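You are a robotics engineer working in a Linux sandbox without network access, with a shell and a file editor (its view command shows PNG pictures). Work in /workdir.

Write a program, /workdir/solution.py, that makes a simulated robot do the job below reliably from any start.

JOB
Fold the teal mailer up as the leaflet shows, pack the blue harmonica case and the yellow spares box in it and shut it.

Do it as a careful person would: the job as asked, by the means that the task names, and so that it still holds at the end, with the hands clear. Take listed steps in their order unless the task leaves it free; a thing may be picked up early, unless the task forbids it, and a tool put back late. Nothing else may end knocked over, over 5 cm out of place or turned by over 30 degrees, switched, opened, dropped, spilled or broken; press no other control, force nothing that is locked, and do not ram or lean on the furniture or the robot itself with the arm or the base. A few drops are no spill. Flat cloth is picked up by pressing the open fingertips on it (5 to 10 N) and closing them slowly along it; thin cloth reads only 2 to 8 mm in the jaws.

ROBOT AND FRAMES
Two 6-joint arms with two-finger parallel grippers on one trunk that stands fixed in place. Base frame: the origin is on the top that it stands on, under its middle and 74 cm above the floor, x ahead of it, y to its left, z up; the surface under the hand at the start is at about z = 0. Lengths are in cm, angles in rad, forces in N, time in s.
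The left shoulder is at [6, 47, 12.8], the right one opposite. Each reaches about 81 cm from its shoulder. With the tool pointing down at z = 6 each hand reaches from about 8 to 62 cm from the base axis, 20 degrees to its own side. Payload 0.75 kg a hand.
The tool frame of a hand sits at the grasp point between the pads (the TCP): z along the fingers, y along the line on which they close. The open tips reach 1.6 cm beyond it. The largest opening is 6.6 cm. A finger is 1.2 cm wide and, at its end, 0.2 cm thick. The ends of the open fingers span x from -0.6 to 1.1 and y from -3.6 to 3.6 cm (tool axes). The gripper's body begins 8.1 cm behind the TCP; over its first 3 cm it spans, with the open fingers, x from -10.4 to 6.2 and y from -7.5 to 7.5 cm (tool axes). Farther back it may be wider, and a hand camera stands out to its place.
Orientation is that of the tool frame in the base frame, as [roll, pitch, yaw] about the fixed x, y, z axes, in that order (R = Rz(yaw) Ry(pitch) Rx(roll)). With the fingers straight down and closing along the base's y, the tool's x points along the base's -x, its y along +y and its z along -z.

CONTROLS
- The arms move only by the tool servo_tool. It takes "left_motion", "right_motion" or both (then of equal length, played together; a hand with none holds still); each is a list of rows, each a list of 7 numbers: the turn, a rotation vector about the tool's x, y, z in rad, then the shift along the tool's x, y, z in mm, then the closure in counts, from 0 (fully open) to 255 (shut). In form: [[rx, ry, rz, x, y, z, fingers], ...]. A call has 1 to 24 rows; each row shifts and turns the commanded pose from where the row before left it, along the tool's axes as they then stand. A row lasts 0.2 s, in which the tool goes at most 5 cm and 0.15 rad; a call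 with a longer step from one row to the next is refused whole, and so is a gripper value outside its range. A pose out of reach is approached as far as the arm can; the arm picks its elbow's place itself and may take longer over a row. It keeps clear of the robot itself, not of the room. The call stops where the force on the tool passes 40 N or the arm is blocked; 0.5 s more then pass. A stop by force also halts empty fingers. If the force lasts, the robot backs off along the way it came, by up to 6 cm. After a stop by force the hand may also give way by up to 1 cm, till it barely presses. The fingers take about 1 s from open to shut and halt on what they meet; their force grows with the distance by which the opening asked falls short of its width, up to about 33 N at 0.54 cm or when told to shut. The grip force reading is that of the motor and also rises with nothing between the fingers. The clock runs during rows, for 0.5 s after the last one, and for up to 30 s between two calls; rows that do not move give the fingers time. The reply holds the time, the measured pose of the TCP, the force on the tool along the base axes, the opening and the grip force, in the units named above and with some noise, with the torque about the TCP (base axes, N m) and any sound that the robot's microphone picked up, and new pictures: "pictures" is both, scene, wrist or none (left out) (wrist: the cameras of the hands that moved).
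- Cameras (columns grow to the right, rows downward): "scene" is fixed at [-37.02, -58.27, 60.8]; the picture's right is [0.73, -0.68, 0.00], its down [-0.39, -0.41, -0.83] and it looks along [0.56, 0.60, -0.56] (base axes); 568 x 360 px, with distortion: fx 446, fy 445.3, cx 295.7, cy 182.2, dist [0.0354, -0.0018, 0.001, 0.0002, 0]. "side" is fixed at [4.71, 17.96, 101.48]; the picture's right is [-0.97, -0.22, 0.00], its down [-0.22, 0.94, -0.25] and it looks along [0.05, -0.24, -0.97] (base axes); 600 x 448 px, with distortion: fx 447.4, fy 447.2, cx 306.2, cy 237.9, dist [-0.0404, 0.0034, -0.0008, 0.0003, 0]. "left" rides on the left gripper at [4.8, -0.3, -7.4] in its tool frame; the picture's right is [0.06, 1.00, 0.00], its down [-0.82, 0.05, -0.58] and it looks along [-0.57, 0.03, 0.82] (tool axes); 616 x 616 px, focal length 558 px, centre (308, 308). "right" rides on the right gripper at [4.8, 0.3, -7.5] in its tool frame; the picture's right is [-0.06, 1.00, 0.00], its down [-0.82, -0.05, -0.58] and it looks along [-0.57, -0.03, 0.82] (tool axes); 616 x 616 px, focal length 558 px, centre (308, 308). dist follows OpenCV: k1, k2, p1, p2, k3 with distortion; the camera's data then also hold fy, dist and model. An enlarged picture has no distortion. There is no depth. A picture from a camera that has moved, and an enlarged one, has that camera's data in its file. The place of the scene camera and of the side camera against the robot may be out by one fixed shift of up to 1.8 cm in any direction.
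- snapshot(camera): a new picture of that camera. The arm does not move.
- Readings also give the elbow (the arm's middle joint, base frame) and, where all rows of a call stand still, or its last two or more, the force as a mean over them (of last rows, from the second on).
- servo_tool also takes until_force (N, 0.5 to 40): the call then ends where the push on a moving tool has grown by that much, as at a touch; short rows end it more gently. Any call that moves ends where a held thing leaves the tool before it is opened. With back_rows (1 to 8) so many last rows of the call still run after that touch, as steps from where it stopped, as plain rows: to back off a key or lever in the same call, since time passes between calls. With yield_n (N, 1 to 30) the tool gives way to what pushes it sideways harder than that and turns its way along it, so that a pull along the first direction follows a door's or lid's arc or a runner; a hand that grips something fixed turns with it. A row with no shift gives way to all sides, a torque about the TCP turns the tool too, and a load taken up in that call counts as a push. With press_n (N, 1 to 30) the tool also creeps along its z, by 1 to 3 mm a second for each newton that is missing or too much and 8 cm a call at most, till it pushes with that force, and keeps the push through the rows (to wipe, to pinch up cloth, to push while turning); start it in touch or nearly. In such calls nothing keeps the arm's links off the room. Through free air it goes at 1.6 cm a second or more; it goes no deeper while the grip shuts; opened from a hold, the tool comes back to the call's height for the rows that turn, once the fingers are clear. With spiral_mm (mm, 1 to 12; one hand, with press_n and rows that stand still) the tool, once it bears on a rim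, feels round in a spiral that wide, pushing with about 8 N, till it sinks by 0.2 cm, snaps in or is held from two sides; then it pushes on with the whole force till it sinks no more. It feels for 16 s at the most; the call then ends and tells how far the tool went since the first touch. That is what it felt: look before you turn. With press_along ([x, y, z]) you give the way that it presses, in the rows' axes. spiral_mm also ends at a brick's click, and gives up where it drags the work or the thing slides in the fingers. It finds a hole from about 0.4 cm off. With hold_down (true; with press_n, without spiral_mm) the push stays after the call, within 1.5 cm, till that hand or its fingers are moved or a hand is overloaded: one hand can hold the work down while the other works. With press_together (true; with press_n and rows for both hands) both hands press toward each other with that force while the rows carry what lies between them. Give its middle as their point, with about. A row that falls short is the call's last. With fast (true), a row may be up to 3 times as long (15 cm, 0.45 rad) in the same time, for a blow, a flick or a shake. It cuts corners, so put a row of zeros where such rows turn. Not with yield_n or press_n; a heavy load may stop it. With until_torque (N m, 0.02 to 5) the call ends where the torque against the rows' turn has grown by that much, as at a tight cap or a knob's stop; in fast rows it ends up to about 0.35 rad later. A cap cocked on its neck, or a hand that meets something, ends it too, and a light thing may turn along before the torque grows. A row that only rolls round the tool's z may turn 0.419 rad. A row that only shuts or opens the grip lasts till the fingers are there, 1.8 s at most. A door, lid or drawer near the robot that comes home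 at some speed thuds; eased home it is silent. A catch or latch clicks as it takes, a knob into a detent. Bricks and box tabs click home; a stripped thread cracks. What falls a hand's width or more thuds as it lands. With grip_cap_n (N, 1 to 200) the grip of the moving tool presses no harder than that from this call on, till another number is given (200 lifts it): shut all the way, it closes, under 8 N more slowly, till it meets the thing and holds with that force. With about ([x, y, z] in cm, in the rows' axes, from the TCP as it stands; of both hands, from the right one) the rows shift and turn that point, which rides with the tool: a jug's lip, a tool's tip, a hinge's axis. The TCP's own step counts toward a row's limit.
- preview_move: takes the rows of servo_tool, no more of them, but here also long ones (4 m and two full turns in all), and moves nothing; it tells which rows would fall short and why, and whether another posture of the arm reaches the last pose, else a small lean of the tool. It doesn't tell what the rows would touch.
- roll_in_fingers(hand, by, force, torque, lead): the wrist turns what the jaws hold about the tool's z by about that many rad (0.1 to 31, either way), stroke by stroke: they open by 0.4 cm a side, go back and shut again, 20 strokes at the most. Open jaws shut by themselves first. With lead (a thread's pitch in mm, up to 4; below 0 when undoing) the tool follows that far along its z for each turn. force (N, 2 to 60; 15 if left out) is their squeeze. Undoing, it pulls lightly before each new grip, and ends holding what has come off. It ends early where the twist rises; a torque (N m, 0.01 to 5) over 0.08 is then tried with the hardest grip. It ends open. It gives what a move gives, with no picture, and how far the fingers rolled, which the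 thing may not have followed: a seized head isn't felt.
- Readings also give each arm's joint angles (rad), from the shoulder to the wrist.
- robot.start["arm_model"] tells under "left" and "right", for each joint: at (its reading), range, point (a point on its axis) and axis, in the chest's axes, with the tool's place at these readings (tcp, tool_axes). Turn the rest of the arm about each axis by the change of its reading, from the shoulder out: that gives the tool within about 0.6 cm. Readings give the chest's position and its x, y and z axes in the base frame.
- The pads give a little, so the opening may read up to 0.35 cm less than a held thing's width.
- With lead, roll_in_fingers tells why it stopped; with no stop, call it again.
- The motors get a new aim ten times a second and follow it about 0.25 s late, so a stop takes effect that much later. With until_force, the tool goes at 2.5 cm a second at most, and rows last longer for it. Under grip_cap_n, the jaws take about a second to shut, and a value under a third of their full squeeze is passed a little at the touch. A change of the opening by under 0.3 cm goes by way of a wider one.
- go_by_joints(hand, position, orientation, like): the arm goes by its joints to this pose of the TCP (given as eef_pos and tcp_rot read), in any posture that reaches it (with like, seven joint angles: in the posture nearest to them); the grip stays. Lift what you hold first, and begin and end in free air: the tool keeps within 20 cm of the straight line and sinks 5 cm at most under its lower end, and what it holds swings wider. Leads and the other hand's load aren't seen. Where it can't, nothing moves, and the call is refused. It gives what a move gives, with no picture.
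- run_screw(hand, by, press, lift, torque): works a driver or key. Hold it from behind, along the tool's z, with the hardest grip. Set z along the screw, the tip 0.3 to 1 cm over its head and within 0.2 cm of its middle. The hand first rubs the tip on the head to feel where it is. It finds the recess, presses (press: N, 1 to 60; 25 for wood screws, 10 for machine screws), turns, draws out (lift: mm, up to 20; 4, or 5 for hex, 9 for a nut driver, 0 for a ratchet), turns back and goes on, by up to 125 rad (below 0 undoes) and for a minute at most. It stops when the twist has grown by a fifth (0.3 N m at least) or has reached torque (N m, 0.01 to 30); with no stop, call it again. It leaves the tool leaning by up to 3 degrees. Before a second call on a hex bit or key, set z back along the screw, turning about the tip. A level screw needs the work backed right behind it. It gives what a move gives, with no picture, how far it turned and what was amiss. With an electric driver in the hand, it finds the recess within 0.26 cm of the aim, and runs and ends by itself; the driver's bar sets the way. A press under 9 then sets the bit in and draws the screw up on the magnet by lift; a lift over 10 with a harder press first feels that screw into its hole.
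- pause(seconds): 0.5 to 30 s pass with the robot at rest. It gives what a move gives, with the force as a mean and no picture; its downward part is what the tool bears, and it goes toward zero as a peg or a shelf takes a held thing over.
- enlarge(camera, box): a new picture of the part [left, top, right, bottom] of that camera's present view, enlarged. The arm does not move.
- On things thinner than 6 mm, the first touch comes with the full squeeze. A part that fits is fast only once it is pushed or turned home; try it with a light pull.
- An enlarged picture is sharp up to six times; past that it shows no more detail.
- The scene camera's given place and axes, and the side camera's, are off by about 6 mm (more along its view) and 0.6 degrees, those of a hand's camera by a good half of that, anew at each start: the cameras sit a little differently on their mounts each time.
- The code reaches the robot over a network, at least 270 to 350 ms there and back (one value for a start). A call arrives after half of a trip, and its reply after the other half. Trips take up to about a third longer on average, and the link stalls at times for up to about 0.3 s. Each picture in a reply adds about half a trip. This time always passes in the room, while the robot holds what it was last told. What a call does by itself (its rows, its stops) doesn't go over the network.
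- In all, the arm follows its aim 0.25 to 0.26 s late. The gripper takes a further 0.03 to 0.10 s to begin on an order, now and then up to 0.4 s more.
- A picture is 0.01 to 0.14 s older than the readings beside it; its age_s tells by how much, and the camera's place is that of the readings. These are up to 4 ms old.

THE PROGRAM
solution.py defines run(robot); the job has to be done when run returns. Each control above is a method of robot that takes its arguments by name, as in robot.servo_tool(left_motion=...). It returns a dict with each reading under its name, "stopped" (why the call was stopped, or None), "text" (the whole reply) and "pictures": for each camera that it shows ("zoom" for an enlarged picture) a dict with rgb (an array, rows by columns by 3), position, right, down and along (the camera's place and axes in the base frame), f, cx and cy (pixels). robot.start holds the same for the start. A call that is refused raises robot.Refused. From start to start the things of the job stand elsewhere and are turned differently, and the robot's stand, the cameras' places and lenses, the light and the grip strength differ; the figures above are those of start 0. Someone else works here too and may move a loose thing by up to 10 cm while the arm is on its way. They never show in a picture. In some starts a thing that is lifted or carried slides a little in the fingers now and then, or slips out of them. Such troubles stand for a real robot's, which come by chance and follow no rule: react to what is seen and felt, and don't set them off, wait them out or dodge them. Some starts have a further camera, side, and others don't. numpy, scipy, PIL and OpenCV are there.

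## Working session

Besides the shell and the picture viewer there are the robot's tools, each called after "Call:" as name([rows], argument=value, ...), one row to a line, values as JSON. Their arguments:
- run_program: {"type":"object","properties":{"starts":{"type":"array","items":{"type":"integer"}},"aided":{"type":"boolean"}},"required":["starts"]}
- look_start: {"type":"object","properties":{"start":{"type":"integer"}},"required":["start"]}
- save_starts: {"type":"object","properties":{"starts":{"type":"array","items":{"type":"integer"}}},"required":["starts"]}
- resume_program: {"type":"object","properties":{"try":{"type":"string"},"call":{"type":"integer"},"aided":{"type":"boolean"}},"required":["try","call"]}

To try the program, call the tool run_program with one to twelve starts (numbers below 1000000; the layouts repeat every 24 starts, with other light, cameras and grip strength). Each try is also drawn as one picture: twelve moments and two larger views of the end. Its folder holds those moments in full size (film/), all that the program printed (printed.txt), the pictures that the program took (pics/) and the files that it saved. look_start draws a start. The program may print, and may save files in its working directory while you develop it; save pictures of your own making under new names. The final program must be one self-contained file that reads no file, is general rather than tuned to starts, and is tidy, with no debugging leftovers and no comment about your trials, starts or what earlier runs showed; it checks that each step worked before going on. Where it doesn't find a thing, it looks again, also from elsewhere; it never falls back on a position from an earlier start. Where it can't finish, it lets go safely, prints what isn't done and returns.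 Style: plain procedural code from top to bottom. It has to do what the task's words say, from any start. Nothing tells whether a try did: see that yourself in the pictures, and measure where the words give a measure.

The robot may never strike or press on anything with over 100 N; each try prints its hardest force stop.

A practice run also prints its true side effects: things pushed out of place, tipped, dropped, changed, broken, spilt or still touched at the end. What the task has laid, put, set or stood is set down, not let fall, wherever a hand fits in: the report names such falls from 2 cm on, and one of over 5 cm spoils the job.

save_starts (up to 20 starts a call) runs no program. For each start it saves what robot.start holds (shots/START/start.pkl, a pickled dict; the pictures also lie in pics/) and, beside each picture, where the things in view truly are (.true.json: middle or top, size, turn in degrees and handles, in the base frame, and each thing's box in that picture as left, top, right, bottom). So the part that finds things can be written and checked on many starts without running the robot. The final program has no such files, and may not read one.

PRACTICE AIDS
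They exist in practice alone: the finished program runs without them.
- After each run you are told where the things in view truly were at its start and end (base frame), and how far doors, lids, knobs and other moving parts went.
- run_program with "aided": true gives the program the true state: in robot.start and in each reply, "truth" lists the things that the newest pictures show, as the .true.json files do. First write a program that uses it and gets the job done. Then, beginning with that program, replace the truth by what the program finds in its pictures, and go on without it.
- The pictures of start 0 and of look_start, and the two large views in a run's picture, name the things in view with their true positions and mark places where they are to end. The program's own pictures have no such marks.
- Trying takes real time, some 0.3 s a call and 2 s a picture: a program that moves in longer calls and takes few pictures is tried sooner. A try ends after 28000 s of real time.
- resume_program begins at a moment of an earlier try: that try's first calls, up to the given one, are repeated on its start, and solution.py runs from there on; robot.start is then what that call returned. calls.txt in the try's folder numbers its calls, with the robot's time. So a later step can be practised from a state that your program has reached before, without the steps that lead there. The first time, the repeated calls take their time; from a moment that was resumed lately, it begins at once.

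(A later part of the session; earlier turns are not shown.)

```bash
cd /workdir && for s in 25 27 45 43; do echo "## $s"; grep -E "mark|stop|REFUSED|FAILED|BAD|reach" runs/047_start$s/printed.txt | cut -c1-220; done
```

```text
## 25
=== mark find_mailer at call 42
=== mark square_up at call 100
=== mark raise_back_wall at call 139
=== mark raise_front_wall at call 173
=== mark build_left_wall at call 249
=== mark build_right_wall at call 324
325 t=635.3 search_goods/travel:466 | l -6.6 26.7 21.1 e 1 -7 1 F 1 3 -1 w 6.60 the left upper arm leant on something, up to 49 N hardest press of base, trunk or arm so far: 42 N stopped in row 6 (left hand): the arm was
327 t=638.0 search_goods/travel:466 | l -6.5 27.2 21.0 e 3 -2 0 F 1 0 -0 w 6.60 the left upper arm leant on something, up to 48 N hardest press of base, trunk or arm so far: 48 N stopped in row 1 (left hand): the arm was
362 t=683.9 search_goods/travel:466 | l -6.6 26.7 21.1 e -0 -7 1 F -0 -0 1 w 6.60 the left upper arm leant on something, up to 40 N hardest press of base, trunk or arm so far: 48 N stopped in row 13 (left hand): the arm 
369 t=690.0 pick_goods/travel:466 | l -8.1 27.1 17.5 e 96 -1 109 F -1 7 -8 w 6.60 the left upper arm leant on something, up to 45 N hardest press of base, trunk or arm so far: 48 N stopped in row 3 (left hand): the arm w
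371 t=692.5 pick_goods/travel:466 | l -8.7 27.3 16.0 e 89 1 94 F 3 7 -8 w 6.60 the left upper arm leant on something, up to 47 N hardest press of base, trunk or arm so far: 48 N stopped in row 3 (left hand): the arm was 
377 t=697.2 pack_one/pick_goods:1179 | l -9.6 27.6 14.1 e 81 4 124 F 5 5 -5 w 6.01 the left upper arm leant on something, up to 50 N hardest press of base, trunk or arm so far: 50 N stopped in row 4 (left hand): the arm 
379 t=700.5 pack_one/pick_goods:1181 | l -16.8 26.3 3.2 e 9 -8 16 F 1 1 -1 w 0.00 >> blue :7.6 24.0 1.8 0.0 0.0 the left upper arm leant on something, up to 23 N hardest press of base, trunk or arm so far: 50 N stopped i
382 t=705.9 search_goods/travel:466 | l -15.6 26.3 10.2 e -90 -10 -108 F 2 -10 2 w 6.57 the left upper arm leant on something, up to 44 N hardest press of base, trunk or arm so far: 50 N stopped in row 2 (left hand): the
384 t=708.4 search_goods/travel:466 | l -14.8 26.4 11.3 e -82 -9 -97 F 4 -4 5 w 6.57 the left upper arm leant on something, up to 45 N hardest press of base, trunk or arm so far: 50 N stopped in row 3 (left hand): the ar
400 t=724.1 pack_one/pick_goods:1183 | l -17.7 28.6 6.4 e 1 0 -62 F 2 -2 2 w 3.94 >> blue :7.6 25.9 6.6 1.0 0.0 the left upper arm leant on something, up to 43 N hardest press of base, trunk or arm so far: 50 N stopped i
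402 t=727.6 pack_one/pick_goods:1188 | l -17.8 29.0 7.9 e -1 4 -35 F 0 -2 2 w 5.55 >> blue :7.6 25.6 1.8 1.0 0.0 the left upper arm leant on something, up to 52 N hardest press of base, trunk or arm so far: 51 N stopped 
404 t=730.1 search_goods/travel:466 | l -17.0 28.8 8.8 e -104 15 -121 F 0 -8 5 w 6.60 the left upper arm leant on something, up to 47 N hardest press of base, trunk or arm so far: 51 N stopped in row 3 (left hand): the a
406 t=732.5 search_goods/travel:466 | l -16.3 28.7 9.8 e -97 14 -112 F 1 -2 5 w 6.60 the left upper arm leant on something, up to 43 N hardest press of base, trunk or arm so far: 51 N stopped in row 3 (left hand): the ar
419 t=744.5 pack_one/pick_goods:1183 | l -17.8 28.6 7.1 e -2 3 -55 F -0 2 -6 w 3.94 >> blue :7.6 25.9 7.2 0.0 1.0 the left upper arm leant on something, up to 68 N hardest press of base, trunk or arm so far: 67 N stopped
421 t=748.1 pack_one/pick_goods:1188 | l -18.1 28.9 9.8 e -3 3 -22 F -4 -17 1 w 5.55 >> blue :7.8 25.3 1.8 1.0 0.0 the left upper arm leant on something, up to 63 N hardest press of base, trunk or arm so far: 67 N stoppe
423 t=750.7 search_goods/travel:466 | l -17.3 28.8 10.4 e -107 15 -105 F 2 -2 3 w 6.60 the left upper arm leant on something, up to 42 N hardest press of base, trunk or arm so far: 67 N stopped in row 3 (left hand): the 
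425 t=753.1 search_goods/travel:466 | l -16.6 28.9 10.9 e -100 16 -100 F 2 -3 3 w 6.60 the left upper arm leant on something, up to 41 N hardest press of base, trunk or arm so far: 67 N stopped in row 3 (left hand): the 
438 t=765.4 pack_one/pick_goods:1183 | l -17.7 27.9 7.6 e -2 0 -50 F -0 -7 2 w 3.94 >> blue :7.7 25.3 7.9 1.0 1.0 the left upper arm leant on something, up to 47 N hardest press of base, trunk or arm so far: 67 N stopped
440 t=769.0 pack_one/pick_goods:1188 | l -18.0 28.4 9.1 e -3 5 -35 F -2 -5 -0 w 5.55 >> blue :7.9 25.3 1.8 0.0 0.0 the left upper arm leant on something, up to 48 N hardest press of base, trunk or arm so far: 67 N stoppe
442 t=771.5 search_goods/travel:466 | l -17.2 28.6 9.9 e -106 13 -111 F 0 -5 2 w 6.60 the left upper arm leant on something, up to 46 N hardest press of base, trunk or arm so far: 67 N stopped in row 3 (left hand): the a
444 t=773.9 search_goods/travel:466 | l -16.5 28.6 10.5 e -99 13 -105 F 1 -0 4 w 6.60 the left upper arm leant on something, up to 41 N hardest press of base, trunk or arm so far: 67 N stopped in row 3 (left hand): the a
457 t=786.0 pack_one/pick_goods:1183 | l -17.8 28.2 6.8 e -3 2 -58 F 0 -2 4 w 3.94 >> blue :7.8 25.6 7.1 -1.0 0.0 the left upper arm leant on something, up to 44 N hardest press of base, trunk or arm so far: 67 N stopped
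459 t=789.6 pack_one/pick_goods:1188 | l -17.9 28.6 8.3 e -0 4 -35 F 1 -1 3 w 5.55 >> blue :7.7 22.1 1.8 0.0 0.0 the left upper arm leant on something, up to 47 N hardest press of base, trunk or arm so far: 67 N stopped 
461 t=792.1 search_goods/travel:466 | l -17.3 28.7 8.7 e -106 14 -122 F 1 -1 3 w 6.60 the left upper arm leant on something, up to 43 N hardest press of base, trunk or arm so far: 67 N stopped in row 3 (left hand): the a
463 t=794.6 search_goods/travel:466 | l -16.6 28.7 9.3 e -100 14 -117 F 2 -5 6 w 6.60 the left upper arm leant on something, up to 42 N hardest press of base, trunk or arm so far: 67 N stopped in row 3 (left hand): the a
=== mark pack_goods at call 498
=== mark crease_lid_flaps at call 563
=== mark lead_wings_in at call 580
592 t=1027.2 shut_lid:1351 | l -3.0 -0.3 9.8 e -5 -3 4 F -0 8 1 w 5.08 >> L:62 T:111 LW:89 RW:89 tilt:0.0 0.2 yello:27.9 -2.4 1.2 91.0 0.0 blue :23.1 -2.5 1.7 90.0 0.0 hardest press of base, trunk or arm so far: 67 N sto
=== mark shut_lid at call 604
## 27
=== mark find_mailer at call 39
=== mark square_up at call 54
=== mark raise_back_wall at call 93
=== mark raise_front_wall at call 128
=== mark build_left_wall at call 206
=== mark build_right_wall at call 294
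295 t=600.2 search_goods/travel:466 | l -7.0 26.5 20.2 e 1 -7 -8 F 2 1 -2 w 6.61 the left upper arm leant on something, up to 69 N hardest press of base, trunk or arm so far: 68 N stopped in row 6 (left hand): the arm wa
297 t=602.9 search_goods/travel:466 | l -7.0 27.1 19.7 e 1 -1 -13 F -0 1 -2 w 6.61 the left upper arm leant on something, up to 54 N hardest press of base, trunk or arm so far: 68 N stopped in row 1 (left hand): the arm 
335 t=653.3 search_goods/travel:466 | l -7.1 26.7 20.2 e 0 -8 -8 F -0 4 -4 w 6.61 the left upper arm leant on something, up to 57 N hardest press of base, trunk or arm so far: 68 N stopped in row 13 (left hand): the arm 
337 t=655.8 search_goods/travel:466 | l -7.3 27.1 19.9 e -1 -4 -11 F 4 -1 2 w 6.61 the left upper arm leant on something, up to 51 N hardest press of base, trunk or arm so far: 68 N stopped in row 1 (left hand): the arm 
343 t=661.1 pick_goods/travel:466 | l -8.3 27.6 17.2 e 90 2 106 F 2 5 -7 w 6.61 the left upper arm leant on something, up to 46 N hardest press of base, trunk or arm so far: 68 N stopped in row 6 (left hand): the arm was
345 t=664.5 pick_goods/travel:466 | l -9.7 27.9 14.6 e 77 5 80 F 2 -3 1 w 6.61 the left upper arm leant on something, up to 48 N hardest press of base, trunk or arm so far: 68 N stopped in row 6 (left hand): the arm was 
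355 t=679.7 pack_one/pick_goods:1183 | l -18.0 27.2 9.9 e 1 1 -27 F -0 -6 3 w 3.94 >> blue :6.7 24.3 9.9 2.0 1.0 the left upper arm leant on something, up to 37 N hardest press of base, trunk or arm so far: 68 N stopped 
357 t=683.5 pack_one/pick_goods:1188 | l -18.2 27.2 12.9 e -1 -0 -20 F -1 -0 3 w 5.54 >> blue :6.6 24.3 1.8 2.0 0.0 the left upper arm leant on something, up to 46 N heard: thud hardest press of base, trunk or arm so far
359 t=686.6 search_goods/travel:466 | l -17.1 27.4 13.5 e -94 -3 -74 F 0 -2 2 w 6.61 the left upper arm leant on something, up to 46 N hardest press of base, trunk or arm so far: 68 N stopped in row 6 (left hand): the ar
361 t=689.8 search_goods/travel:466 | l -16.0 27.4 14.2 e -84 -3 -67 F -2 -8 -1 w 6.61 the left upper arm leant on something, up to 45 N hardest press of base, trunk or arm so far: 68 N stopped in row 6 (left hand): the 
374 t=705.8 pack_one/pick_goods:1183 | l -18.2 27.2 10.0 e -1 -0 -26 F -2 -3 3 w 3.94 >> blue :6.5 24.3 10.3 1.0 0.0 the left upper arm leant on something, up to 30 N hardest press of base, trunk or arm so far: 68 N stop
376 t=709.6 pack_one/pick_goods:1188 | l -18.4 27.0 13.6 e -1 -1 -14 F 1 -10 -5 w 5.54 >> blue :6.6 24.3 1.8 0.0 0.0 the left upper arm leant on something, up to 48 N heard: thud hardest press of base, trunk or arm so fa
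378 t=712.0 search_goods/travel:466 | l -17.7 27.1 13.9 e -106 -3 -70 F -0 -2 3 w 6.61 the left upper arm leant on something, up to 43 N hardest press of base, trunk or arm so far: 68 N stopped in row 3 (left hand): the 
380 t=714.6 search_goods/travel:466 | l -16.9 27.1 14.4 e -97 -4 -65 F 2 -2 4 w 6.61 the left upper arm leant on something, up to 40 N hardest press of base, trunk or arm so far: 68 N stopped in row 3 (left hand): the ar
393 t=727.3 pack_one/pick_goods:1183 | l -18.2 27.2 9.8 e -2 0 -28 F -2 -3 4 w 3.94 >> blue :6.5 24.3 10.1 -1.0 0.0 the left upper arm leant on something, up to 31 N hardest press of base, trunk or arm so far: 68 N stopp
395 t=731.0 pack_one/pick_goods:1188 | l -18.2 27.1 12.7 e -1 -1 -21 F -2 -4 6 w 5.54 >> blue :6.5 24.3 1.8 0.0 0.0 the left upper arm leant on something, up to 46 N heard: thud hardest press of base, trunk or arm so far
397 t=733.5 search_goods/travel:466 | l -17.3 27.0 13.3 e -101 -5 -76 F -1 -7 4 w 6.61 the left upper arm leant on something, up to 42 N hardest press of base, trunk or arm so far: 68 N stopped in row 3 (left hand): the 
399 t=736.0 search_goods/travel:466 | l -16.2 26.9 14.1 e -91 -6 -68 F 2 -4 6 w 6.61 the left upper arm leant on something, up to 39 N hardest press of base, trunk or arm so far: 68 N stopped in row 3 (left hand): the ar
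412 t=748.8 pack_one/pick_goods:1183 | l -18.4 27.2 10.2 e -2 -0 -24 F -1 -2 4 w 3.94 >> blue :6.4 24.2 10.5 -1.0 0.0 the left upper arm leant on something, up to 32 N hardest press of base, trunk or arm so far: 68 N sto
414 t=752.8 pack_one/pick_goods:1188 | l -18.4 27.1 13.6 e -1 -1 -15 F 0 -1 -0 w 5.54 >> blue :6.3 22.5 1.8 3.0 0.0 the left upper arm leant on something, up to 47 N hardest press of base, trunk or arm so far: 68 N stopp
416 t=755.2 search_goods/travel:466 | l -17.6 27.0 14.0 e -105 -5 -69 F 0 -3 5 w 6.61 the left upper arm leant on something, up to 43 N hardest press of base, trunk or arm so far: 68 N stopped in row 3 (left hand): the a
418 t=757.8 search_goods/travel:466 | l -16.8 27.0 14.4 e -96 -4 -65 F 2 -2 4 w 6.61 the left upper arm leant on something, up to 44 N hardest press of base, trunk or arm so far: 68 N stopped in row 3 (left hand): the ar
=== mark pack_goods at call 451
=== mark crease_lid_flaps at call 513
=== mark lead_wings_in at call 530
=== mark shut_lid at call 553
## 45
=== mark find_mailer at call 39
=== mark square_up at call 102
=== mark raise_back_wall at call 141
169 t=301.2 raise_front_wall/travel:466 | r -14.1 7.6 2.0 e -1 -4 3 F 3 -9 4 w 0.00 right hand out of reach, approached as far as the arm can: row 13 (row 13: the arm would meet the robot's body; short by 0.6 cm and 0.0 
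=== mark raise_front_wall at call 180
=== mark build_left_wall at call 261
=== mark build_right_wall at call 337
=== mark pack_goods at call 403
=== mark crease_lid_flaps at call 468
=== mark lead_wings_in at call 485
=== mark shut_lid at call 508
## 43
=== mark find_mailer at call 39
=== mark square_up at call 58
=== mark raise_back_wall at call 99
=== mark raise_front_wall at call 134
=== mark build_left_wall at call 213
=== mark build_right_wall at call 314
351 t=712.6 pick_goods/travel:466 | l -13.3 31.0 16.3 e 79 -52 98 F 6 4 -8 w 6.61 the left upper arm leant on something, up to 92 N hardest press of base, trunk or arm so far: 86 N stopped in row 5 (left hand): the arm w
353 t=715.6 pick_goods/travel:466 | l -13.4 31.4 16.0 e 78 -48 94 F 3 3 -6 w 6.61 the left upper arm leant on something, up to 49 N hardest press of base, trunk or arm so far: 86 N stopped in row 2 (left hand): the arm w
359 t=720.6 pack_one/pick_goods:1179 | l -13.4 31.8 15.3 e 78 -40 137 F 2 0 -6 w 6.00 the left upper arm leant on something, up to 50 N hardest press of base, trunk or arm so far: 86 N stopped in row 3 (left hand): the a
361 t=723.2 pack_one/pick_goods:1181 | l -13.4 32.3 14.3 e 79 -35 127 F 5 5 -8 w 0.00 the left upper arm leant on something, up to 50 N hardest press of base, trunk or arm so far: 86 N stopped in row 3 (left hand): the a
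370 t=736.2 pick_goods/travel:466 | l -13.5 30.9 16.1 e 77 -49 96 F 6 2 -8 w 6.61 the left upper arm leant on something, up to 117 N hardest press of base, trunk or arm so far: 116 N stopped in row 5 (left hand): the arm
372 t=739.3 pick_goods/travel:466 | l -13.6 31.2 15.8 e 76 -46 92 F 2 2 -5 w 6.61 the left upper arm leant on something, up to 58 N hardest press of base, trunk or arm so far: 116 N stopped in row 2 (left hand): the arm 
378 t=744.5 pack_one/pick_goods:1179 | l -13.5 31.8 14.8 e 77 -40 133 F 2 3 -9 w 6.00 the left upper arm leant on something, up to 57 N hardest press of base, trunk or arm so far: 116 N stopped in row 3 (left hand): the 
380 t=747.0 pack_one/pick_goods:1181 | l -13.5 32.2 13.8 e 77 -35 123 F 4 6 -6 w 0.08 the left upper arm leant on something, up to 52 N hardest press of base, trunk or arm so far: 116 N stopped in row 3 (left hand): the 
389 t=759.7 pick_goods/travel:466 | l -13.5 30.8 16.4 e 77 -49 98 F 3 3 -8 w 6.61 the left upper arm leant on something, up to 103 N hardest press of base, trunk or arm so far: 116 N stopped in row 5 (left hand): the arm
391 t=762.6 pick_goods/travel:466 | l -13.6 31.0 16.0 e 76 -47 95 F 1 2 -5 w 6.61 the left upper arm leant on something, up to 57 N hardest press of base, trunk or arm so far: 116 N stopped in row 2 (left hand): the arm 
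397 t=767.9 pack_one/pick_goods:1179 | l -13.6 31.4 15.1 e 77 -44 136 F 0 2 -7 w 6.00 the left upper arm leant on something, up to 56 N hardest press of base, trunk or arm so far: 116 N stopped in row 3 (left hand): the 
399 t=770.4 pack_one/pick_goods:1181 | l -13.5 31.9 14.1 e 77 -39 125 F 5 5 -8 w 0.00 the left upper arm leant on something, up to 51 N hardest press of base, trunk or arm so far: 116 N stopped in row 3 (left hand): the 
408 t=783.2 pick_goods/travel:466 | l -13.5 30.8 16.2 e 78 -49 96 F 4 4 -8 w 6.54 the left upper arm leant on something, up to 113 N hardest press of base, trunk or arm so far: 116 N stopped in row 5 (left hand): the arm
410 t=786.1 pick_goods/travel:466 | l -13.7 31.2 15.8 e 76 -45 92 F 2 4 -8 w 6.54 the left upper arm leant on something, up to 55 N hardest press of base, trunk or arm so far: 116 N stopped in row 2 (left hand): the arm 
416 t=791.2 pack_one/pick_goods:1179 | l -13.6 31.6 14.8 e 76 -43 133 F 4 7 -8 w 6.04 the left upper arm leant on something, up to 58 N hardest press of base, trunk or arm so far: 116 N stopped in row 3 (left hand): the 
418 t=793.8 pack_one/pick_goods:1181 | l -13.7 32.0 13.8 e 76 -39 123 F -1 4 -8 w 0.04 the left upper arm leant on something, up to 56 N hardest press of base, trunk or arm so far: 116 N stopped in row 3 (left hand): the
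427 t=806.8 pick_goods/travel:466 | l -13.4 30.9 16.2 e 78 -49 97 F 5 4 -8 w 6.61 the left upper arm leant on something, up to 120 N hardest press of base, trunk or arm so far: 118 N stopped in row 5 (left hand): the arm
429 t=809.8 pick_goods/travel:466 | l -13.6 31.3 15.5 e 76 -45 90 F 3 3 -8 w 6.61 the left upper arm leant on something, up to 64 N hardest press of base, trunk or arm so far: 118 N stopped in row 2 (left hand): the arm 
435 t=814.9 pack_one/pick_goods:1179 | l -13.6 31.7 14.6 e 77 -43 130 F 1 3 -7 w 6.00 the left upper arm leant on something, up to 55 N hardest press of base, trunk or arm so far: 118 N stopped in row 3 (left hand): the 
437 t=817.5 pack_one/pick_goods:1181 | l -13.6 32.1 13.6 e 77 -39 121 F 2 5 -8 w 0.00 the left upper arm leant on something, up to 58 N hardest press of base, trunk or arm so far: 118 N stopped in row 3 (left hand): the 
446 t=830.0 pick_goods/travel:466 | l -13.4 31.0 16.2 e 78 -48 97 F 6 3 -8 w 6.54 the left upper arm leant on something, up to 97 N hardest press of base, trunk or arm so far: 118 N stopped in row 5 (left hand): the arm 
448 t=833.1 pick_goods/travel:466 | l -13.6 31.3 15.8 e 77 -45 92 F 1 4 -7 w 6.54 the left upper arm leant on something, up to 57 N hardest press of base, trunk or arm so far: 118 N stopped in row 2 (left hand): the arm 
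454 t=838.0 pack_one/pick_goods:1179 | l -13.5 31.8 14.8 e 77 -41 133 F 2 4 -8 w 6.04 the left upper arm leant on something, up to 58 N hardest press of base, trunk or arm so far: 118 N stopped in row 3 (left hand): the 
456 t=840.5 pack_one/pick_goods:1181 | l -13.5 32.1 13.9 e 77 -37 123 F 2 6 -8 w 0.00 the left upper arm leant on something, up to 52 N hardest press of base, trunk or arm so far: 118 N stopped in row 3 (left hand): the 
FAILED the blue harmonica case does not get into the mailer
```

```bash
cd /workdir && for s in 24 25 27 28 29 30 32 37 43 45 46 47; do echo "## $s"; grep -E "roll_side" runs/047_start$s/printed.txt | grep -vE "travel|settle" | grep -E ">>|lick" | head -14 | sed -E 's/ t=[0-9.]+//; s/build_(left|right)_wall\/roll_side//; s/\| [lr] .* w / w /' | cut -c1-110 | tr '\n' ';' ; echo; done
```

```text
## 24
208 :1057  w 6.58 >> B:85 LBE:90 LFE:90 LO:90 LT:21 LI:44 ;209 :1057  w 6.03 >> LT:46 LI:53 place:22.9 -17.1 -1.0 ;210 :1059  w 4.08 >> LT:94 LI:59 ;211 :1060  w 0.82 >> LT:70 LI:110 ;212 :1064  w 0.85 >> LT:76 LI:104 ;223 :1070  w 0.00 >> LT:85 LI:94 heard: click, click;282 :1057  w 6.58 >> RBE:90 RFE:90 RO:90 RT:14 RI:50 ;283 :1057  w 6.05 >> RI:86 ;284 :1059  w 4.08 >> RI:137 ;285 :1060  w 0.80 >> RT:58 RI:122 ;287 :1065  w 4.95 >> RBE:84 RFE:86 RO:55 RT:31 RI:77 ;293 :1068  w 0.00 >> RI:82 ;294 :1070  w 0.00 >> RBE:87 RI:86 ;295 :1071  w 0.00 >> RBE:82 RI:75 ;
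## 25
228 :1057  w 6.57 >> B:84 LBE:90 LFE:90 LO:90 LT:33 LI:24 ;229 :1057  w 6.01 >> LT:76 tilt:0.0 0.2 ;230 :1059  w 4.06 >> LT:95 LI:60 ;231 :1060  w 0.84 >> LT:70 LI:110 ;232 :1064  w 0.84 >> LT:77 LI:104 ;243 :1070  w 0.00 >> LT:84 LI:96 heard: click, click;302 :1057  w 6.57 >> RBE:90 RFE:90 RO:90 RT:40 RI:23 ;303 :1057  w 6.04 >> RT:76 place:26.8 -3.1 -9.0 ;304 :1059  w 4.34 >> RT:95 RI:54 ;305 :1060  w 0.87 >> RT:70 RI:110 ;306 :1064  w 0.81 >> RT:78 RI:102 ;316 :1070  w 0.00 >> RT:86 RI:94 heard: click, click;
## 27
183 :1057  w 6.58 >> B:83 LBE:90 LFE:90 LO:90 LT:22 LI:42 ;184 :1057  w 6.06 >> LT:48 LI:48 place:22.7 -17.2 -1.0 ;185 :1059  w 4.03 >> LT:89 LI:63 ;186 :1060  w 0.84 >> LT:70 LI:110 ;187 :1064  w 0.84 >> LT:76 LI:104 ;198 :1070  w 0.00 >> LT:85 LI:95 heard: click, click;272 :1057  w 6.58 >> RBE:90 RFE:90 RO:90 RT:22 RI:38 ;273 :1057  w 6.06 >> RFE:94 RT:52 RI:43 ;274 :1059  w 4.06 >> RFE:90 RT:90 RI:58 ;275 :1060  w 0.84 >> RT:70 RI:110 ;276 :1064  w 0.84 >> RT:77 RI:103 ;286 :1070  w 0.00 >> RT:84 RI:95 heard: click, click;
## 28
209 :1057  w 6.60 >> B:83 LBE:90 LFE:90 LO:90 LT:30 LI:38 ;210 :1057  w 6.09 >> LT:48 LI:43 ;211 :1059  w 3.88 >> LT:89 LI:60 ;212 :1060  w 0.82 >> LT:70 LI:110 ;213 :1064  w 0.82 >> LT:74 LI:106 ;224 :1070  w 0.00 >> LT:81 LI:98 heard: click, click;284 :1057  w 6.54 >> RBE:90 RFE:90 RO:90 RT:12 RI:47 ;285 :1057  w 6.14 >> RT:16 RI:86 ;286 :1059  w 4.08 >> RI:136 ;287 :1060  w 0.82 >> RT:57 RI:122 ;289 :1065  w 4.98 >> RBE:82 RFE:86 RO:52 RT:30 RI:74 ;295 :1068  w 0.00 >> RI:86 ;297 :1070  w 0.00 >> RBE:86 ;298 :1071  w 0.00 >> RBE:82 RI:77 ;
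## 29
225 :1057  w 6.57 >> B:84 LBE:90 LFE:90 LO:90 LT:37 LI:25 ;226 :1057  w 6.12 >> LT:69 place:22.8 -17.7 -1.0 tilt:0.0 0.2 ;227 :1059  w 4.07 >> LT:93 LI:57 ;228 :1060  w 0.86 >> LT:70 LI:110 ;229 :1064  w 0.87 >> LT:77 LI:103 ;237 :1070  w 0.00 >> LT:85 LI:94 heard: click, click;296 :1057  w 6.57 >> RBE:90 RFE:90 RO:90 RT:14 RI:47 ;297 :1057  w 6.06 >> RT:17 RI:83 ;298 :1059  w 4.10 >> RT:13 RI:136 ;299 :1060  w 0.84 >> RT:57 RI:122 ;301 :1065  w 4.96 >> RBE:83 RFE:86 RO:52 RT:30 RI:76 ;307 :1068  w 0.00 >> RI:84 ;310 :1070  w 0.00 >> RBE:87 ;311 :1071  w 0.00 >> RBE:82 RI:77 ;
## 30
212 :1057  w 6.57 >> B:85 LBE:90 LFE:90 LO:90 LT:28 LI:34 ;213 :1057  w 6.04 >> LT:62 place:22.7 -17.5 -1.0 ;214 :1059  w 4.07 >> LT:97 LI:54 ;215 :1060  w 0.84 >> LT:71 LI:109 ;216 :1064  w 0.84 >> LT:76 LI:104 ;224 :1070  w 0.00 >> LT:89 LI:91 heard: click, click;283 :1057  w 6.54 >> RBE:90 RFE:90 RO:90 RT:15 RI:59 ;284 :1057  w 5.89 >> RI:94 ;285 :1059  w 4.07 >> RT:11 RI:138 ;286 :1060  w 0.80 >> RT:58 RI:122 ;288 :1065  w 4.98 >> RBE:84 RFE:86 RO:54 RT:31 RI:77 place:25.7 -3.0 -10.0 ;294 :1068  w 0.00 >> RI:86 ;296 :1070  w 0.00 >> RBE:91 RI:90 ;297 :1071  w 0.00 >> RBE:83 RI:80 ;
## 32
249 :1057  w 6.58 >> B:82 LBE:90 LFE:90 LO:90 ;250 :1057  w 6.03 >> LT:56 LI:40 ;251 :1059  w 4.08 >> LT:70 LI:82 ;252 :1060  w 0.81 >> LI:112 ;254 :1065  w 4.96 >> LBE:83 LO:60 LT:41 LI:68 ;264 :1070  w 0.00 >> LI:74 ;265 :1071  w 0.00 >> LI:63 ;267 :1057  w 5.88 >> B:92 LBE:145 LO:73 LT:55 LI:58 ;269 :1060  w 4.00 >> LBE:90 LO:69 LT:48 LI:64 stopped in row 2 (left hand): force 40 N;271 :1064  w 0.00 >> LO:64 LT:38 LI:75 stopped in row 21 (left hand): force 45 N;273 :1065  w 5.26 >> LBE:86 LO:49 LT:48 LI:68 stopped in row 6 (left hand): force 44 N;280 :1068  w 0.00 >> LI:75 ;282 :1070  w 0.00 >> LO:45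 ;283 :1071  w 0.00 >> LI:66 ;
## 37
223 :1057  w 6.54 >> B:84 LBE:90 LFE:90 LO:90 LT:45 ;224 :1057  w 5.98 >> LT:72 ;225 :1059  w 4.09 >> LT:92 LI:60 ;226 :1060  w 0.82 >> LT:70 LI:110 ;227 :1064  w 0.82 >> LT:76 LI:104 ;238 :1070  w 0.00 >> LT:84 LI:95 heard: click, click;340 :1057  w 6.58 >> RBE:90 RFE:90 RO:90 RT:13 RI:50 ;341 :1057  w 6.01 >> RI:94 place:25.0 -2.9 -10.0 ;342 :1059  w 4.09 >> RI:137 ;343 :1060  w 0.82 >> RT:58 RI:122 ;345 :1065  w 5.03 >> RBE:86 RFE:86 RO:55 RT:31 RI:76 ;353 :1070  w 0.00 >> RBE:90 RI:89 ;354 :1071  w 0.00 >> RBE:86 RI:77 ;356 :1057  w 6.60 >> RBE:111 RFE:115 RO:50 RI:85 ;
## 43
192 :1057  w 6.54 >> B:85 LBE:90 LFE:90 LO:90 LT:44 ;193 :1057  w 6.00 >> LT:71 place:23.0 -17.1 0.0 ;194 :1059  w 4.07 >> LT:95 LI:56 ;195 :1060  w 0.84 >> LT:69 LI:111 ;196 :1064  w 0.84 >> LT:76 LI:104 ;207 :1070  w 0.00 >> LT:84 LI:95 heard: click, click;292 :1057  w 6.54 >> RBE:90 RFE:90 RO:90 RT:36 RI:23 ;293 :1057  w 6.12 >> RT:77 ;294 :1059  w 4.03 >> RT:96 RI:53 ;295 :1060  w 0.84 >> RT:74 RI:106 ;296 :1064  w 0.84 >> RT:80 RI:101 heard: click, click;306 :1070  w 0.00 >> RT:85 RI:94 ;
## 45
240 :1057  w 6.58 >> B:85 LBE:90 LFE:90 LO:90 LT:38 LI:23 ;241 :1057  w 6.16 >> LFE:96 LT:73 ;242 :1059  w 4.03 >> LFE:90 LT:98 LI:52 ;243 :1060  w 0.84 >> LT:70 LI:110 ;244 :1064  w 0.84 >> LT:77 LI:103 ;255 :1070  w 0.00 >> LT:86 LI:94 heard: click, click;315 :1057  w 6.51 >> RBE:90 RFE:90 RO:90 RT:38 RI:22 ;316 :1057  w 6.09 >> RT:79 ;317 :1059  w 4.13 >> RT:98 RI:50 ;318 :1060  w 1.93 >> RT:81 RI:88 ;319 :1064  w 0.84 >> RT:74 RI:107 place:25.5 -2.9 -10.0 ;320 :1065  w 5.00 >> RT:79 RI:100 ;329 :1070  w 0.00 >> RT:85 RI:94 heard: click, click;
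## 46
215 :1057  w 6.55 >> B:86 LBE:90 LFE:90 LO:90 LT:22 LI:42 place:23.3 -16.9 -1.0 ;216 :1057  w 6.06 >> LT:50 LI:46 ;217 :1059  w 4.06 >> LT:99 LI:52 ;218 :1060  w 0.84 >> LT:70 LI:110 ;219 :1064  w 0.84 >> LT:77 LI:104 ;230 :1070  w 0.00 >> LT:85 LI:94 heard: click, click;289 :1057  w 6.58 >> RBE:90 RFE:90 RO:90 RT:13 RI:48 ;290 :1057  w 6.06 >> RT:18 RI:80 ;291 :1059  w 4.09 >> RT:13 RI:134 ;292 :1060  w 0.81 >> RT:57 RI:122 ;294 :1065  w 4.96 >> RBE:85 RFE:86 RO:51 RT:30 RI:74 ;300 :1068  w 0.00 >> RI:79 ;301 :1070  w 0.00 >> RI:86 ;302 :1071  w 0.00 >> RI:73 ;
## 47
219 :1057  w 6.54 >> B:84 LBE:90 LFE:90 LO:90 LT:28 LI:35 ;220 :1057  w 6.15 >> LT:66 place:23.3 -17.5 -1.0 ;221 :1059  w 4.39 >> LT:93 LI:56 ;222 :1060  w 0.82 >> LT:70 LI:110 ;223 :1064  w 0.82 >> LT:74 LI:106 ;234 :1070  w 0.00 >> LT:85 LI:94 heard: click, click;293 :1057  w 6.58 >> RBE:90 RFE:90 RO:90 RT:14 RI:49 ;294 :1057  w 6.04 >> RT:18 RI:86 ;295 :1059  w 4.03 >> RT:14 RI:136 ;296 :1060  w 0.82 >> RT:57 RI:122 ;298 :1065  w 5.00 >> RBE:84 RFE:86 RO:55 RT:31 RI:76 ;304 :1068  w 0.00 >> RI:88 ;307 :1070  w 0.00 >> RBE:89 ;308 :1071  w 0.00 >> RBE:83 RO:41 RI:79 ;
```

```bash
cd /workdir && for s in 24 25 27 28 29 30 37 43 45 46 47; do echo -n "## $s  "; awk '/mark build_left_wall/{p=1} p' runs/047_start$s/printed.txt | awk '/roll_side:1057/{c++} c<2' | grep -E "lift_side|pick_up_flap|pry|slide|roll_side" | grep -E ">>|SEE" | sed -E 's/.*>>//; s/SEE.* fit [0-9]+ [0-9]+/SEE/; s/place:[-0-9. ]+//; s/tilt:[-0-9. ]+//' | tr '\n' ';' | tr -s ' ;' ; echo; done
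cat > /tmp/s.py <<'E'
import pickle,numpy as np
np.set_printoptions(precision=1,suppress=True,linewidth=200)
for s in (25,27,43,45):
    L=pickle.load(open(f'runs/047_start{s}/log.pkl','rb'))
    n=0
    for e in L:
        if 'r' in e and 'leant' in e['r']['text']:
            n+=1
            if n<9: print(s,e['n'],np.array(e['r']['left_elbow']),np.round(e['r']['left_joint angles'],2)[:4], e['r']['stopped'])
    E=np.array([e['r']['left_elbow'] for e in L if 'r' in e]); print(s,'max y',E[E[:,1].argmax()],'min x',E[E[:,0].argmin()])
    E=np.array([e['r']['right_elbow'] for e in L if 'r' in e]); print(s,'R min y',E[E[:,1].argmin()],'min x',E[E[:,0].argmin()])
E
python3 - < /tmp/s.py
```

```text
## 24   ;SEE; RT:9 RI:46 ; RT:1 RI:22 ; RO:5 RT:6 RI:33 ; ; RBE:86 RFE:87 RO:67 RT:1 RI:17 ; RO:32 RI:22 ;SEE RO=31/32 RT=23/2; RBE:82 ;SEE; RFE:83 ; RBE:90 RFE:90 RO:90 RT:14 RI:50 ;
## 25   ;SEE LO=107/90; RO:8 RT:22 RI:24 ; RT:15 RI:16 ; RO:-1 RT:7 RI:8 ; RO:8 RT:14 RI:15 ; RT:18 RI:23 ; RBE:86 RFE:87 RO:68 RT:8 RI:8 ; RO:32 ;SEE TILT(1, 0.4) LO=107/90 RO=32/32 RT=18/8; RBE:81 ;SEE LO=107/90; RFE:82 ; RBE:90 RFE:90 RO:90 RT:40 RI:23 ;
## 27   ;SEE;SEE; RT:16 RI:38 ; RO:10 RT:9 RI:25 ; RO:-0 RT:3 RI:15 ; RO:7 RT:8 RI:24 ; RI:30 ; RFE:88 RO:67 RT:3 RI:13 ; RO:32 ;SEE TILT(1, 0.2) RO=32/32 RT=18/4; ;SEE; RFE:83 ; RBE:90 RFE:90 RO:90 RT:22 RI:38 ;
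## 28   ;SEE; RT:11 RI:46 ; RT:1 RI:22 ; RO:5 RT:6 RI:32 ; RI:37 ; RBE:85 RFE:88 RO:67 RT:1 RI:17 ; RO:32 RI:22 ;SEE TILT(0, 0.4) RO=32/32 RT=24/2; RBE:81 ;SEE; RFE:83 ; RBE:90 RFE:90 RO:90 RT:12 RI:47 ;
## 29   ;SEE; RT:10 RI:43 ; RT:-0 RI:20 ; RO:6 RT:5 RI:30 ; RI:35 ; RBE:86 RFE:88 RO:68 RT:1 RI:16 ; RO:33 RI:21 ;SEE TILT(1, 0.4) RO=32/33 RT=23/1; RBE:82 ;SEE; RFE:83 ; RBE:90 RFE:90 RO:90 RT:14 RI:47 ;
## 30   ;SEE; RT:4 RI:56 ; RI:26 ; RO:4 RI:36 ; RFE:88 RO:69 RT:0 RI:16 ; RO:33 RI:25 ;SEE TILT(0, 0.3) RO=37/33 RT=19/2; ;SEE; RFE:83 ; RBE:90 RFE:90 RO:90 RT:15 RI:59 ;
## 37   ;SEE;SEE TILT(1, 0.3);SEE TILT(1, 0.3);SEE TILT(1, 0.3); RT:9 RI:48 ; RT:-0 RI:22 ; RO:6 RT:5 RI:32 ; RI:37 ; RFE:88 RO:69 RT:-0 RI:16 ; RO:34 RI:22 ;SEE TILT(1, 0.5) RO=33/34 RT=23/1; ;SEE; RFE:84 ; RBE:90 RFE:90 RO:90 RT:13 RI:50 ;
## 43   ;SEE;SEE TILT(0, 0.3);SEE TILT(1, 0.3); RO:8 RT:23 RI:24 ; RT:15 RI:16 ; RO:-1 RT:7 RI:8 ; RO:8 RT:14 RI:15 ; RT:18 RI:22 ; RFE:88 RO:67 RT:9 RI:8 ; RO:32 ;SEE TILT(1, 0.5) RO=33/32 RT=15/8; ;SEE; RFE:83 ; RBE:90 RFE:90 RO:90 RT:36 RI:23 ;
## 45   ;SEE; RO:8 RT:23 RI:23 ; RT:16 RI:15 ; RO:-1 RT:7 RI:7 ; RO:8 RT:15 RI:14 ; RI:20 ; RFE:87 RO:65 RT:10 RI:8 ; RO:30 ;SEE TILT(1, 0.6) RO=30/30 RT=17/8; ;SEE; RFE:83 ; RBE:90 RFE:90 RO:90 RT:38 RI:22 ;
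## 46   ;SEE; RT:10 RI:45 ; RT:-0 RI:21 ; RO:6 RT:5 RI:32 ; RI:36 ; RFE:88 RO:67 RT:0 RI:16 ; RO:32 RI:22 ;SEE TILT(1, 0.5) RO=32/32 RT=20/1; ;SEE; RFE:84 ; RBE:90 RFE:90 RO:90 RT:13 RI:48 ;
## 47   ;SEE; RT:8 RI:46 ; RT:-0 RI:21 ; RO:6 RT:5 RI:31 ; RI:36 ; RO:68 RT:0 RI:16 ; RO:33 RI:21 ;SEE TILT(0, 0.3) RO=31/33 RT=23/1; ;SEE; RBE:90 RFE:90 RO:90 RT:14 RI:49 ;
25 325 [ 4.6 52.  42.9] [ 1.3 -0.4  0.   2. ] stopped in row 6 (left hand): the arm was blocked (upper arm on something outside); the commanded pose is now the measured one
25 326 [ 4.6 52.  42.9] [ 1.3 -0.4  0.   2. ] None
25 327 [ 4.6 52.  42.9] [ 1.3 -0.4  0.   2. ] stopped in row 1 (left hand): the arm was blocked (upper arm on something outside); the commanded pose is now the measured one
25 332 [ 4.6 52.  42.9] [ 1.3 -0.4  0.   2. ] None
25 333 [ 6.1 42.8 43.1] [ 1.6 -0.1  0.   2.1] None
25 362 [ 4.7 51.9 43. ] [ 1.3 -0.4  0.   2. ] stopped in row 13 (left hand): the arm was blocked (upper arm on something outside); the commanded pose is now the measured one
25 363 [ 4.7 51.9 43. ] [ 1.3 -0.4  0.   2. ] None
25 364 [ 4.7 51.9 43. ] [ 1.3 -0.4  0.   2. ] None
25 max y [ 4.6 52.  42.9] min x [ 4.6 52.  42.9]
25 R min y [ -0.1 -55.1  41.7] min x [ -3.4 -51.7  41.5]
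27 295 [ 4.7 51.7 43. ] [ 1.3 -0.4  0.   2. ] stopped in row 6 (left hand): the arm was blocked (upper arm on something outside); the commanded pose is now the measured one
27 296 [ 4.7 51.7 43. ] [ 1.3 -0.4  0.   2. ] None
27 297 [ 4.7 51.7 43. ] [ 1.3 -0.4  0.   2. ] stopped in row 1 (left hand): the arm was blocked (upper arm on something outside); the commanded pose is now the measured one
27 302 [ 4.7 51.7 43. ] [ 1.3 -0.4  0.   2. ] None
27 303 [ 6.1 42.9 43.1] [ 1.5 -0.1  0.   2.2] None
27 335 [ 4.7 51.7 43. ] [ 1.3 -0.4  0.   2. ] stopped in row 13 (left hand): the arm was blocked (upper arm on something outside); the commanded pose is now the measured one
27 336 [ 4.8 51.3 43.1] [ 1.3 -0.3  0.   2. ] None
27 337 [ 4.8 51.7 43. ] [ 1.3 -0.4  0.   2. ] stopped in row 1 (left hand): the arm was blocked (upper arm on something outside); the commanded pose is now the measured one
27 max y [ 5.8 52.  43. ] min x [ 4.7 51.7 43. ]
27 R min y [ -0.1 -54.9  41.7] min x [ -3.3 -51.8  41.6]
43 351 [ 6.4 55.9 42.1] [ 1.6 -0.5  0.   2.2] stopped in row 5 (left hand): the arm was blocked (upper arm on something outside); the commanded pose is now the measured one
43 352 [ 6.4 55.9 42.1] [ 1.6 -0.5  0.   2.2] None
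43 353 [ 6.4 55.9 42.1] [ 1.6 -0.5  0.   2.2] stopped in row 2 (left hand): the arm was blocked (upper arm on something outside); the commanded pose is now the measured one
43 358 [ 6.4 55.9 42.1] [ 1.6 -0.5  0.   2.2] None
43 359 [ 6.4 55.9 42.1] [ 1.6 -0.5  0.   2.3] stopped in row 3 (left hand): the arm was blocked (upper arm on something outside); the commanded pose is now the measured one
43 360 [ 6.4 55.9 42.1] [ 1.6 -0.5  0.   2.3] None
43 361 [ 6.4 55.9 42.1] [ 1.6 -0.5  0.   2.3] stopped in row 3 (left hand): the arm was blocked (upper arm on something outside); the commanded pose is now the measured one
43 362 [ 6.4 55.9 42.1] [ 1.6 -0.5  0.   2.3] None
43 max y [ 6.4 55.9 42.1] min x [ 4.6 52.6 42.8]
43 R min y [  0.2 -54.8  41.8] min x [ -3.  -52.   41.6]
45 max y [ 4.1 57.9 41.3] min x [ 3.7 57.8 41.3]
45 R min y [  0.2 -54.9  41.8] min x [ -2.7 -51.9  41.7]
```

```bash
cd /workdir && ls runs/047_start43 runs/047_start43/film shots/1 shots/1/pics; python3 - <<'E'
import json,glob
for s in (0,1,3,19,21):
    names={}
    for f in glob.glob(f'/workdir/shots/{s}/pics/*.true.json'):
        d=json.load(open(f))
        for t in (d if isinstance(d,list) else d.get('things',d)):
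            if 'mailer ' not in t['name']: names[t['name']]=(t.get('centre') or t.get('top'),t.get('size'))
    print(s,names)
E
```

```text
runs/047_start43:
calls.txt
film
film.png
log.pkl
pics
printed.txt
solution.py

runs/047_start43/film:
00_0s.png
01_535s.png
02_640s.png
03_686s.png
04_731s.png
05_760s.png
06_778s.png
07_794s.png
08_815s.png
09_825s.png
10_844s.png
11_847s.png

shots/1:
pics
start.pkl

shots/1/pics:
000_left.json
000_left.png
000_left.true.json
000_right.json
000_right.png
000_right.true.json
000_scene.json
000_scene.png
000_scene.true.json
000_side.json
000_side.png
000_side.true.json
0 {'teal mailer': ([6.8, -19.0, 0.2], [20.6, 11.3, 0.3]), 'blue harmonica case': ([15.1, 24.0, 1.8], [17.0, 4.0, 2.8]), 'yellow spares box': ([15.4, 16.8, 1.3], [16.8, 3.8, 1.8]), 'goods tray': ([15.3, 20.4, 0.6], [16.0, 23.0, 1.2]), 'red patch lead': ([41.2, 24.2, 0.3], None)}
1 {'teal mailer': ([5.3, -17.5, 0.2], [20.6, 11.3, 0.3]), 'blue harmonica case': ([7.8, 24.4, 1.8], [17.0, 4.0, 2.8]), 'yellow spares box': ([7.9, 17.2, 1.3], [16.8, 3.8, 1.8]), 'red patch lead': ([36.2, 24.2, 0.3], None), 'red plug': ([45.9, 26.4, 0.6], [1.2, 1.2, 5.0])}
3 {'teal mailer': ([8.8, -18.4, 0.2], [20.6, 11.3, 0.3]), 'blue harmonica case': ([6.7, 24.2, 1.8], [17.0, 4.0, 2.8]), 'yellow spares box': ([7.0, 17.0, 1.3], [16.8, 3.8, 1.8]), 'red patch lead': ([36.2, 24.2, 0.3], None), 'red plug': ([45.9, 26.4, 0.6], [1.2, 1.2, 5.0])}
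19 {'teal mailer': ([11.0, -16.4, 0.2], [20.6, 11.3, 0.3]), 'blue harmonica case': ([8.4, 33.5, 1.8], [17.0, 4.0, 2.8]), 'yellow spares box': ([9.0, 26.3, 1.3], [16.8, 3.8, 1.8]), 'red patch lead': ([41.2, 24.2, 0.3], None), 'red t-shirt': ([39.7, 43.3, 4.8], None)}
21 {'teal mailer': ([11.9, -18.1, 0.2], [20.6, 11.3, 0.3]), 'blue harmonica case': ([8.6, 22.3, 1.8], [17.0, 4.0, 2.8]), 'yellow spares box': ([9.0, 29.5, 1.3], [16.8, 3.8, 1.8]), 'red patch lead': ([41.2, 24.2, 0.3], None), 'red plug': ([50.9, 26.4, 0.6], [1.2, 1.2, 5.0]), 'goods tray': ([8.8, 25.9, 0.6], [16.0, 23.0, 1.2])}
```

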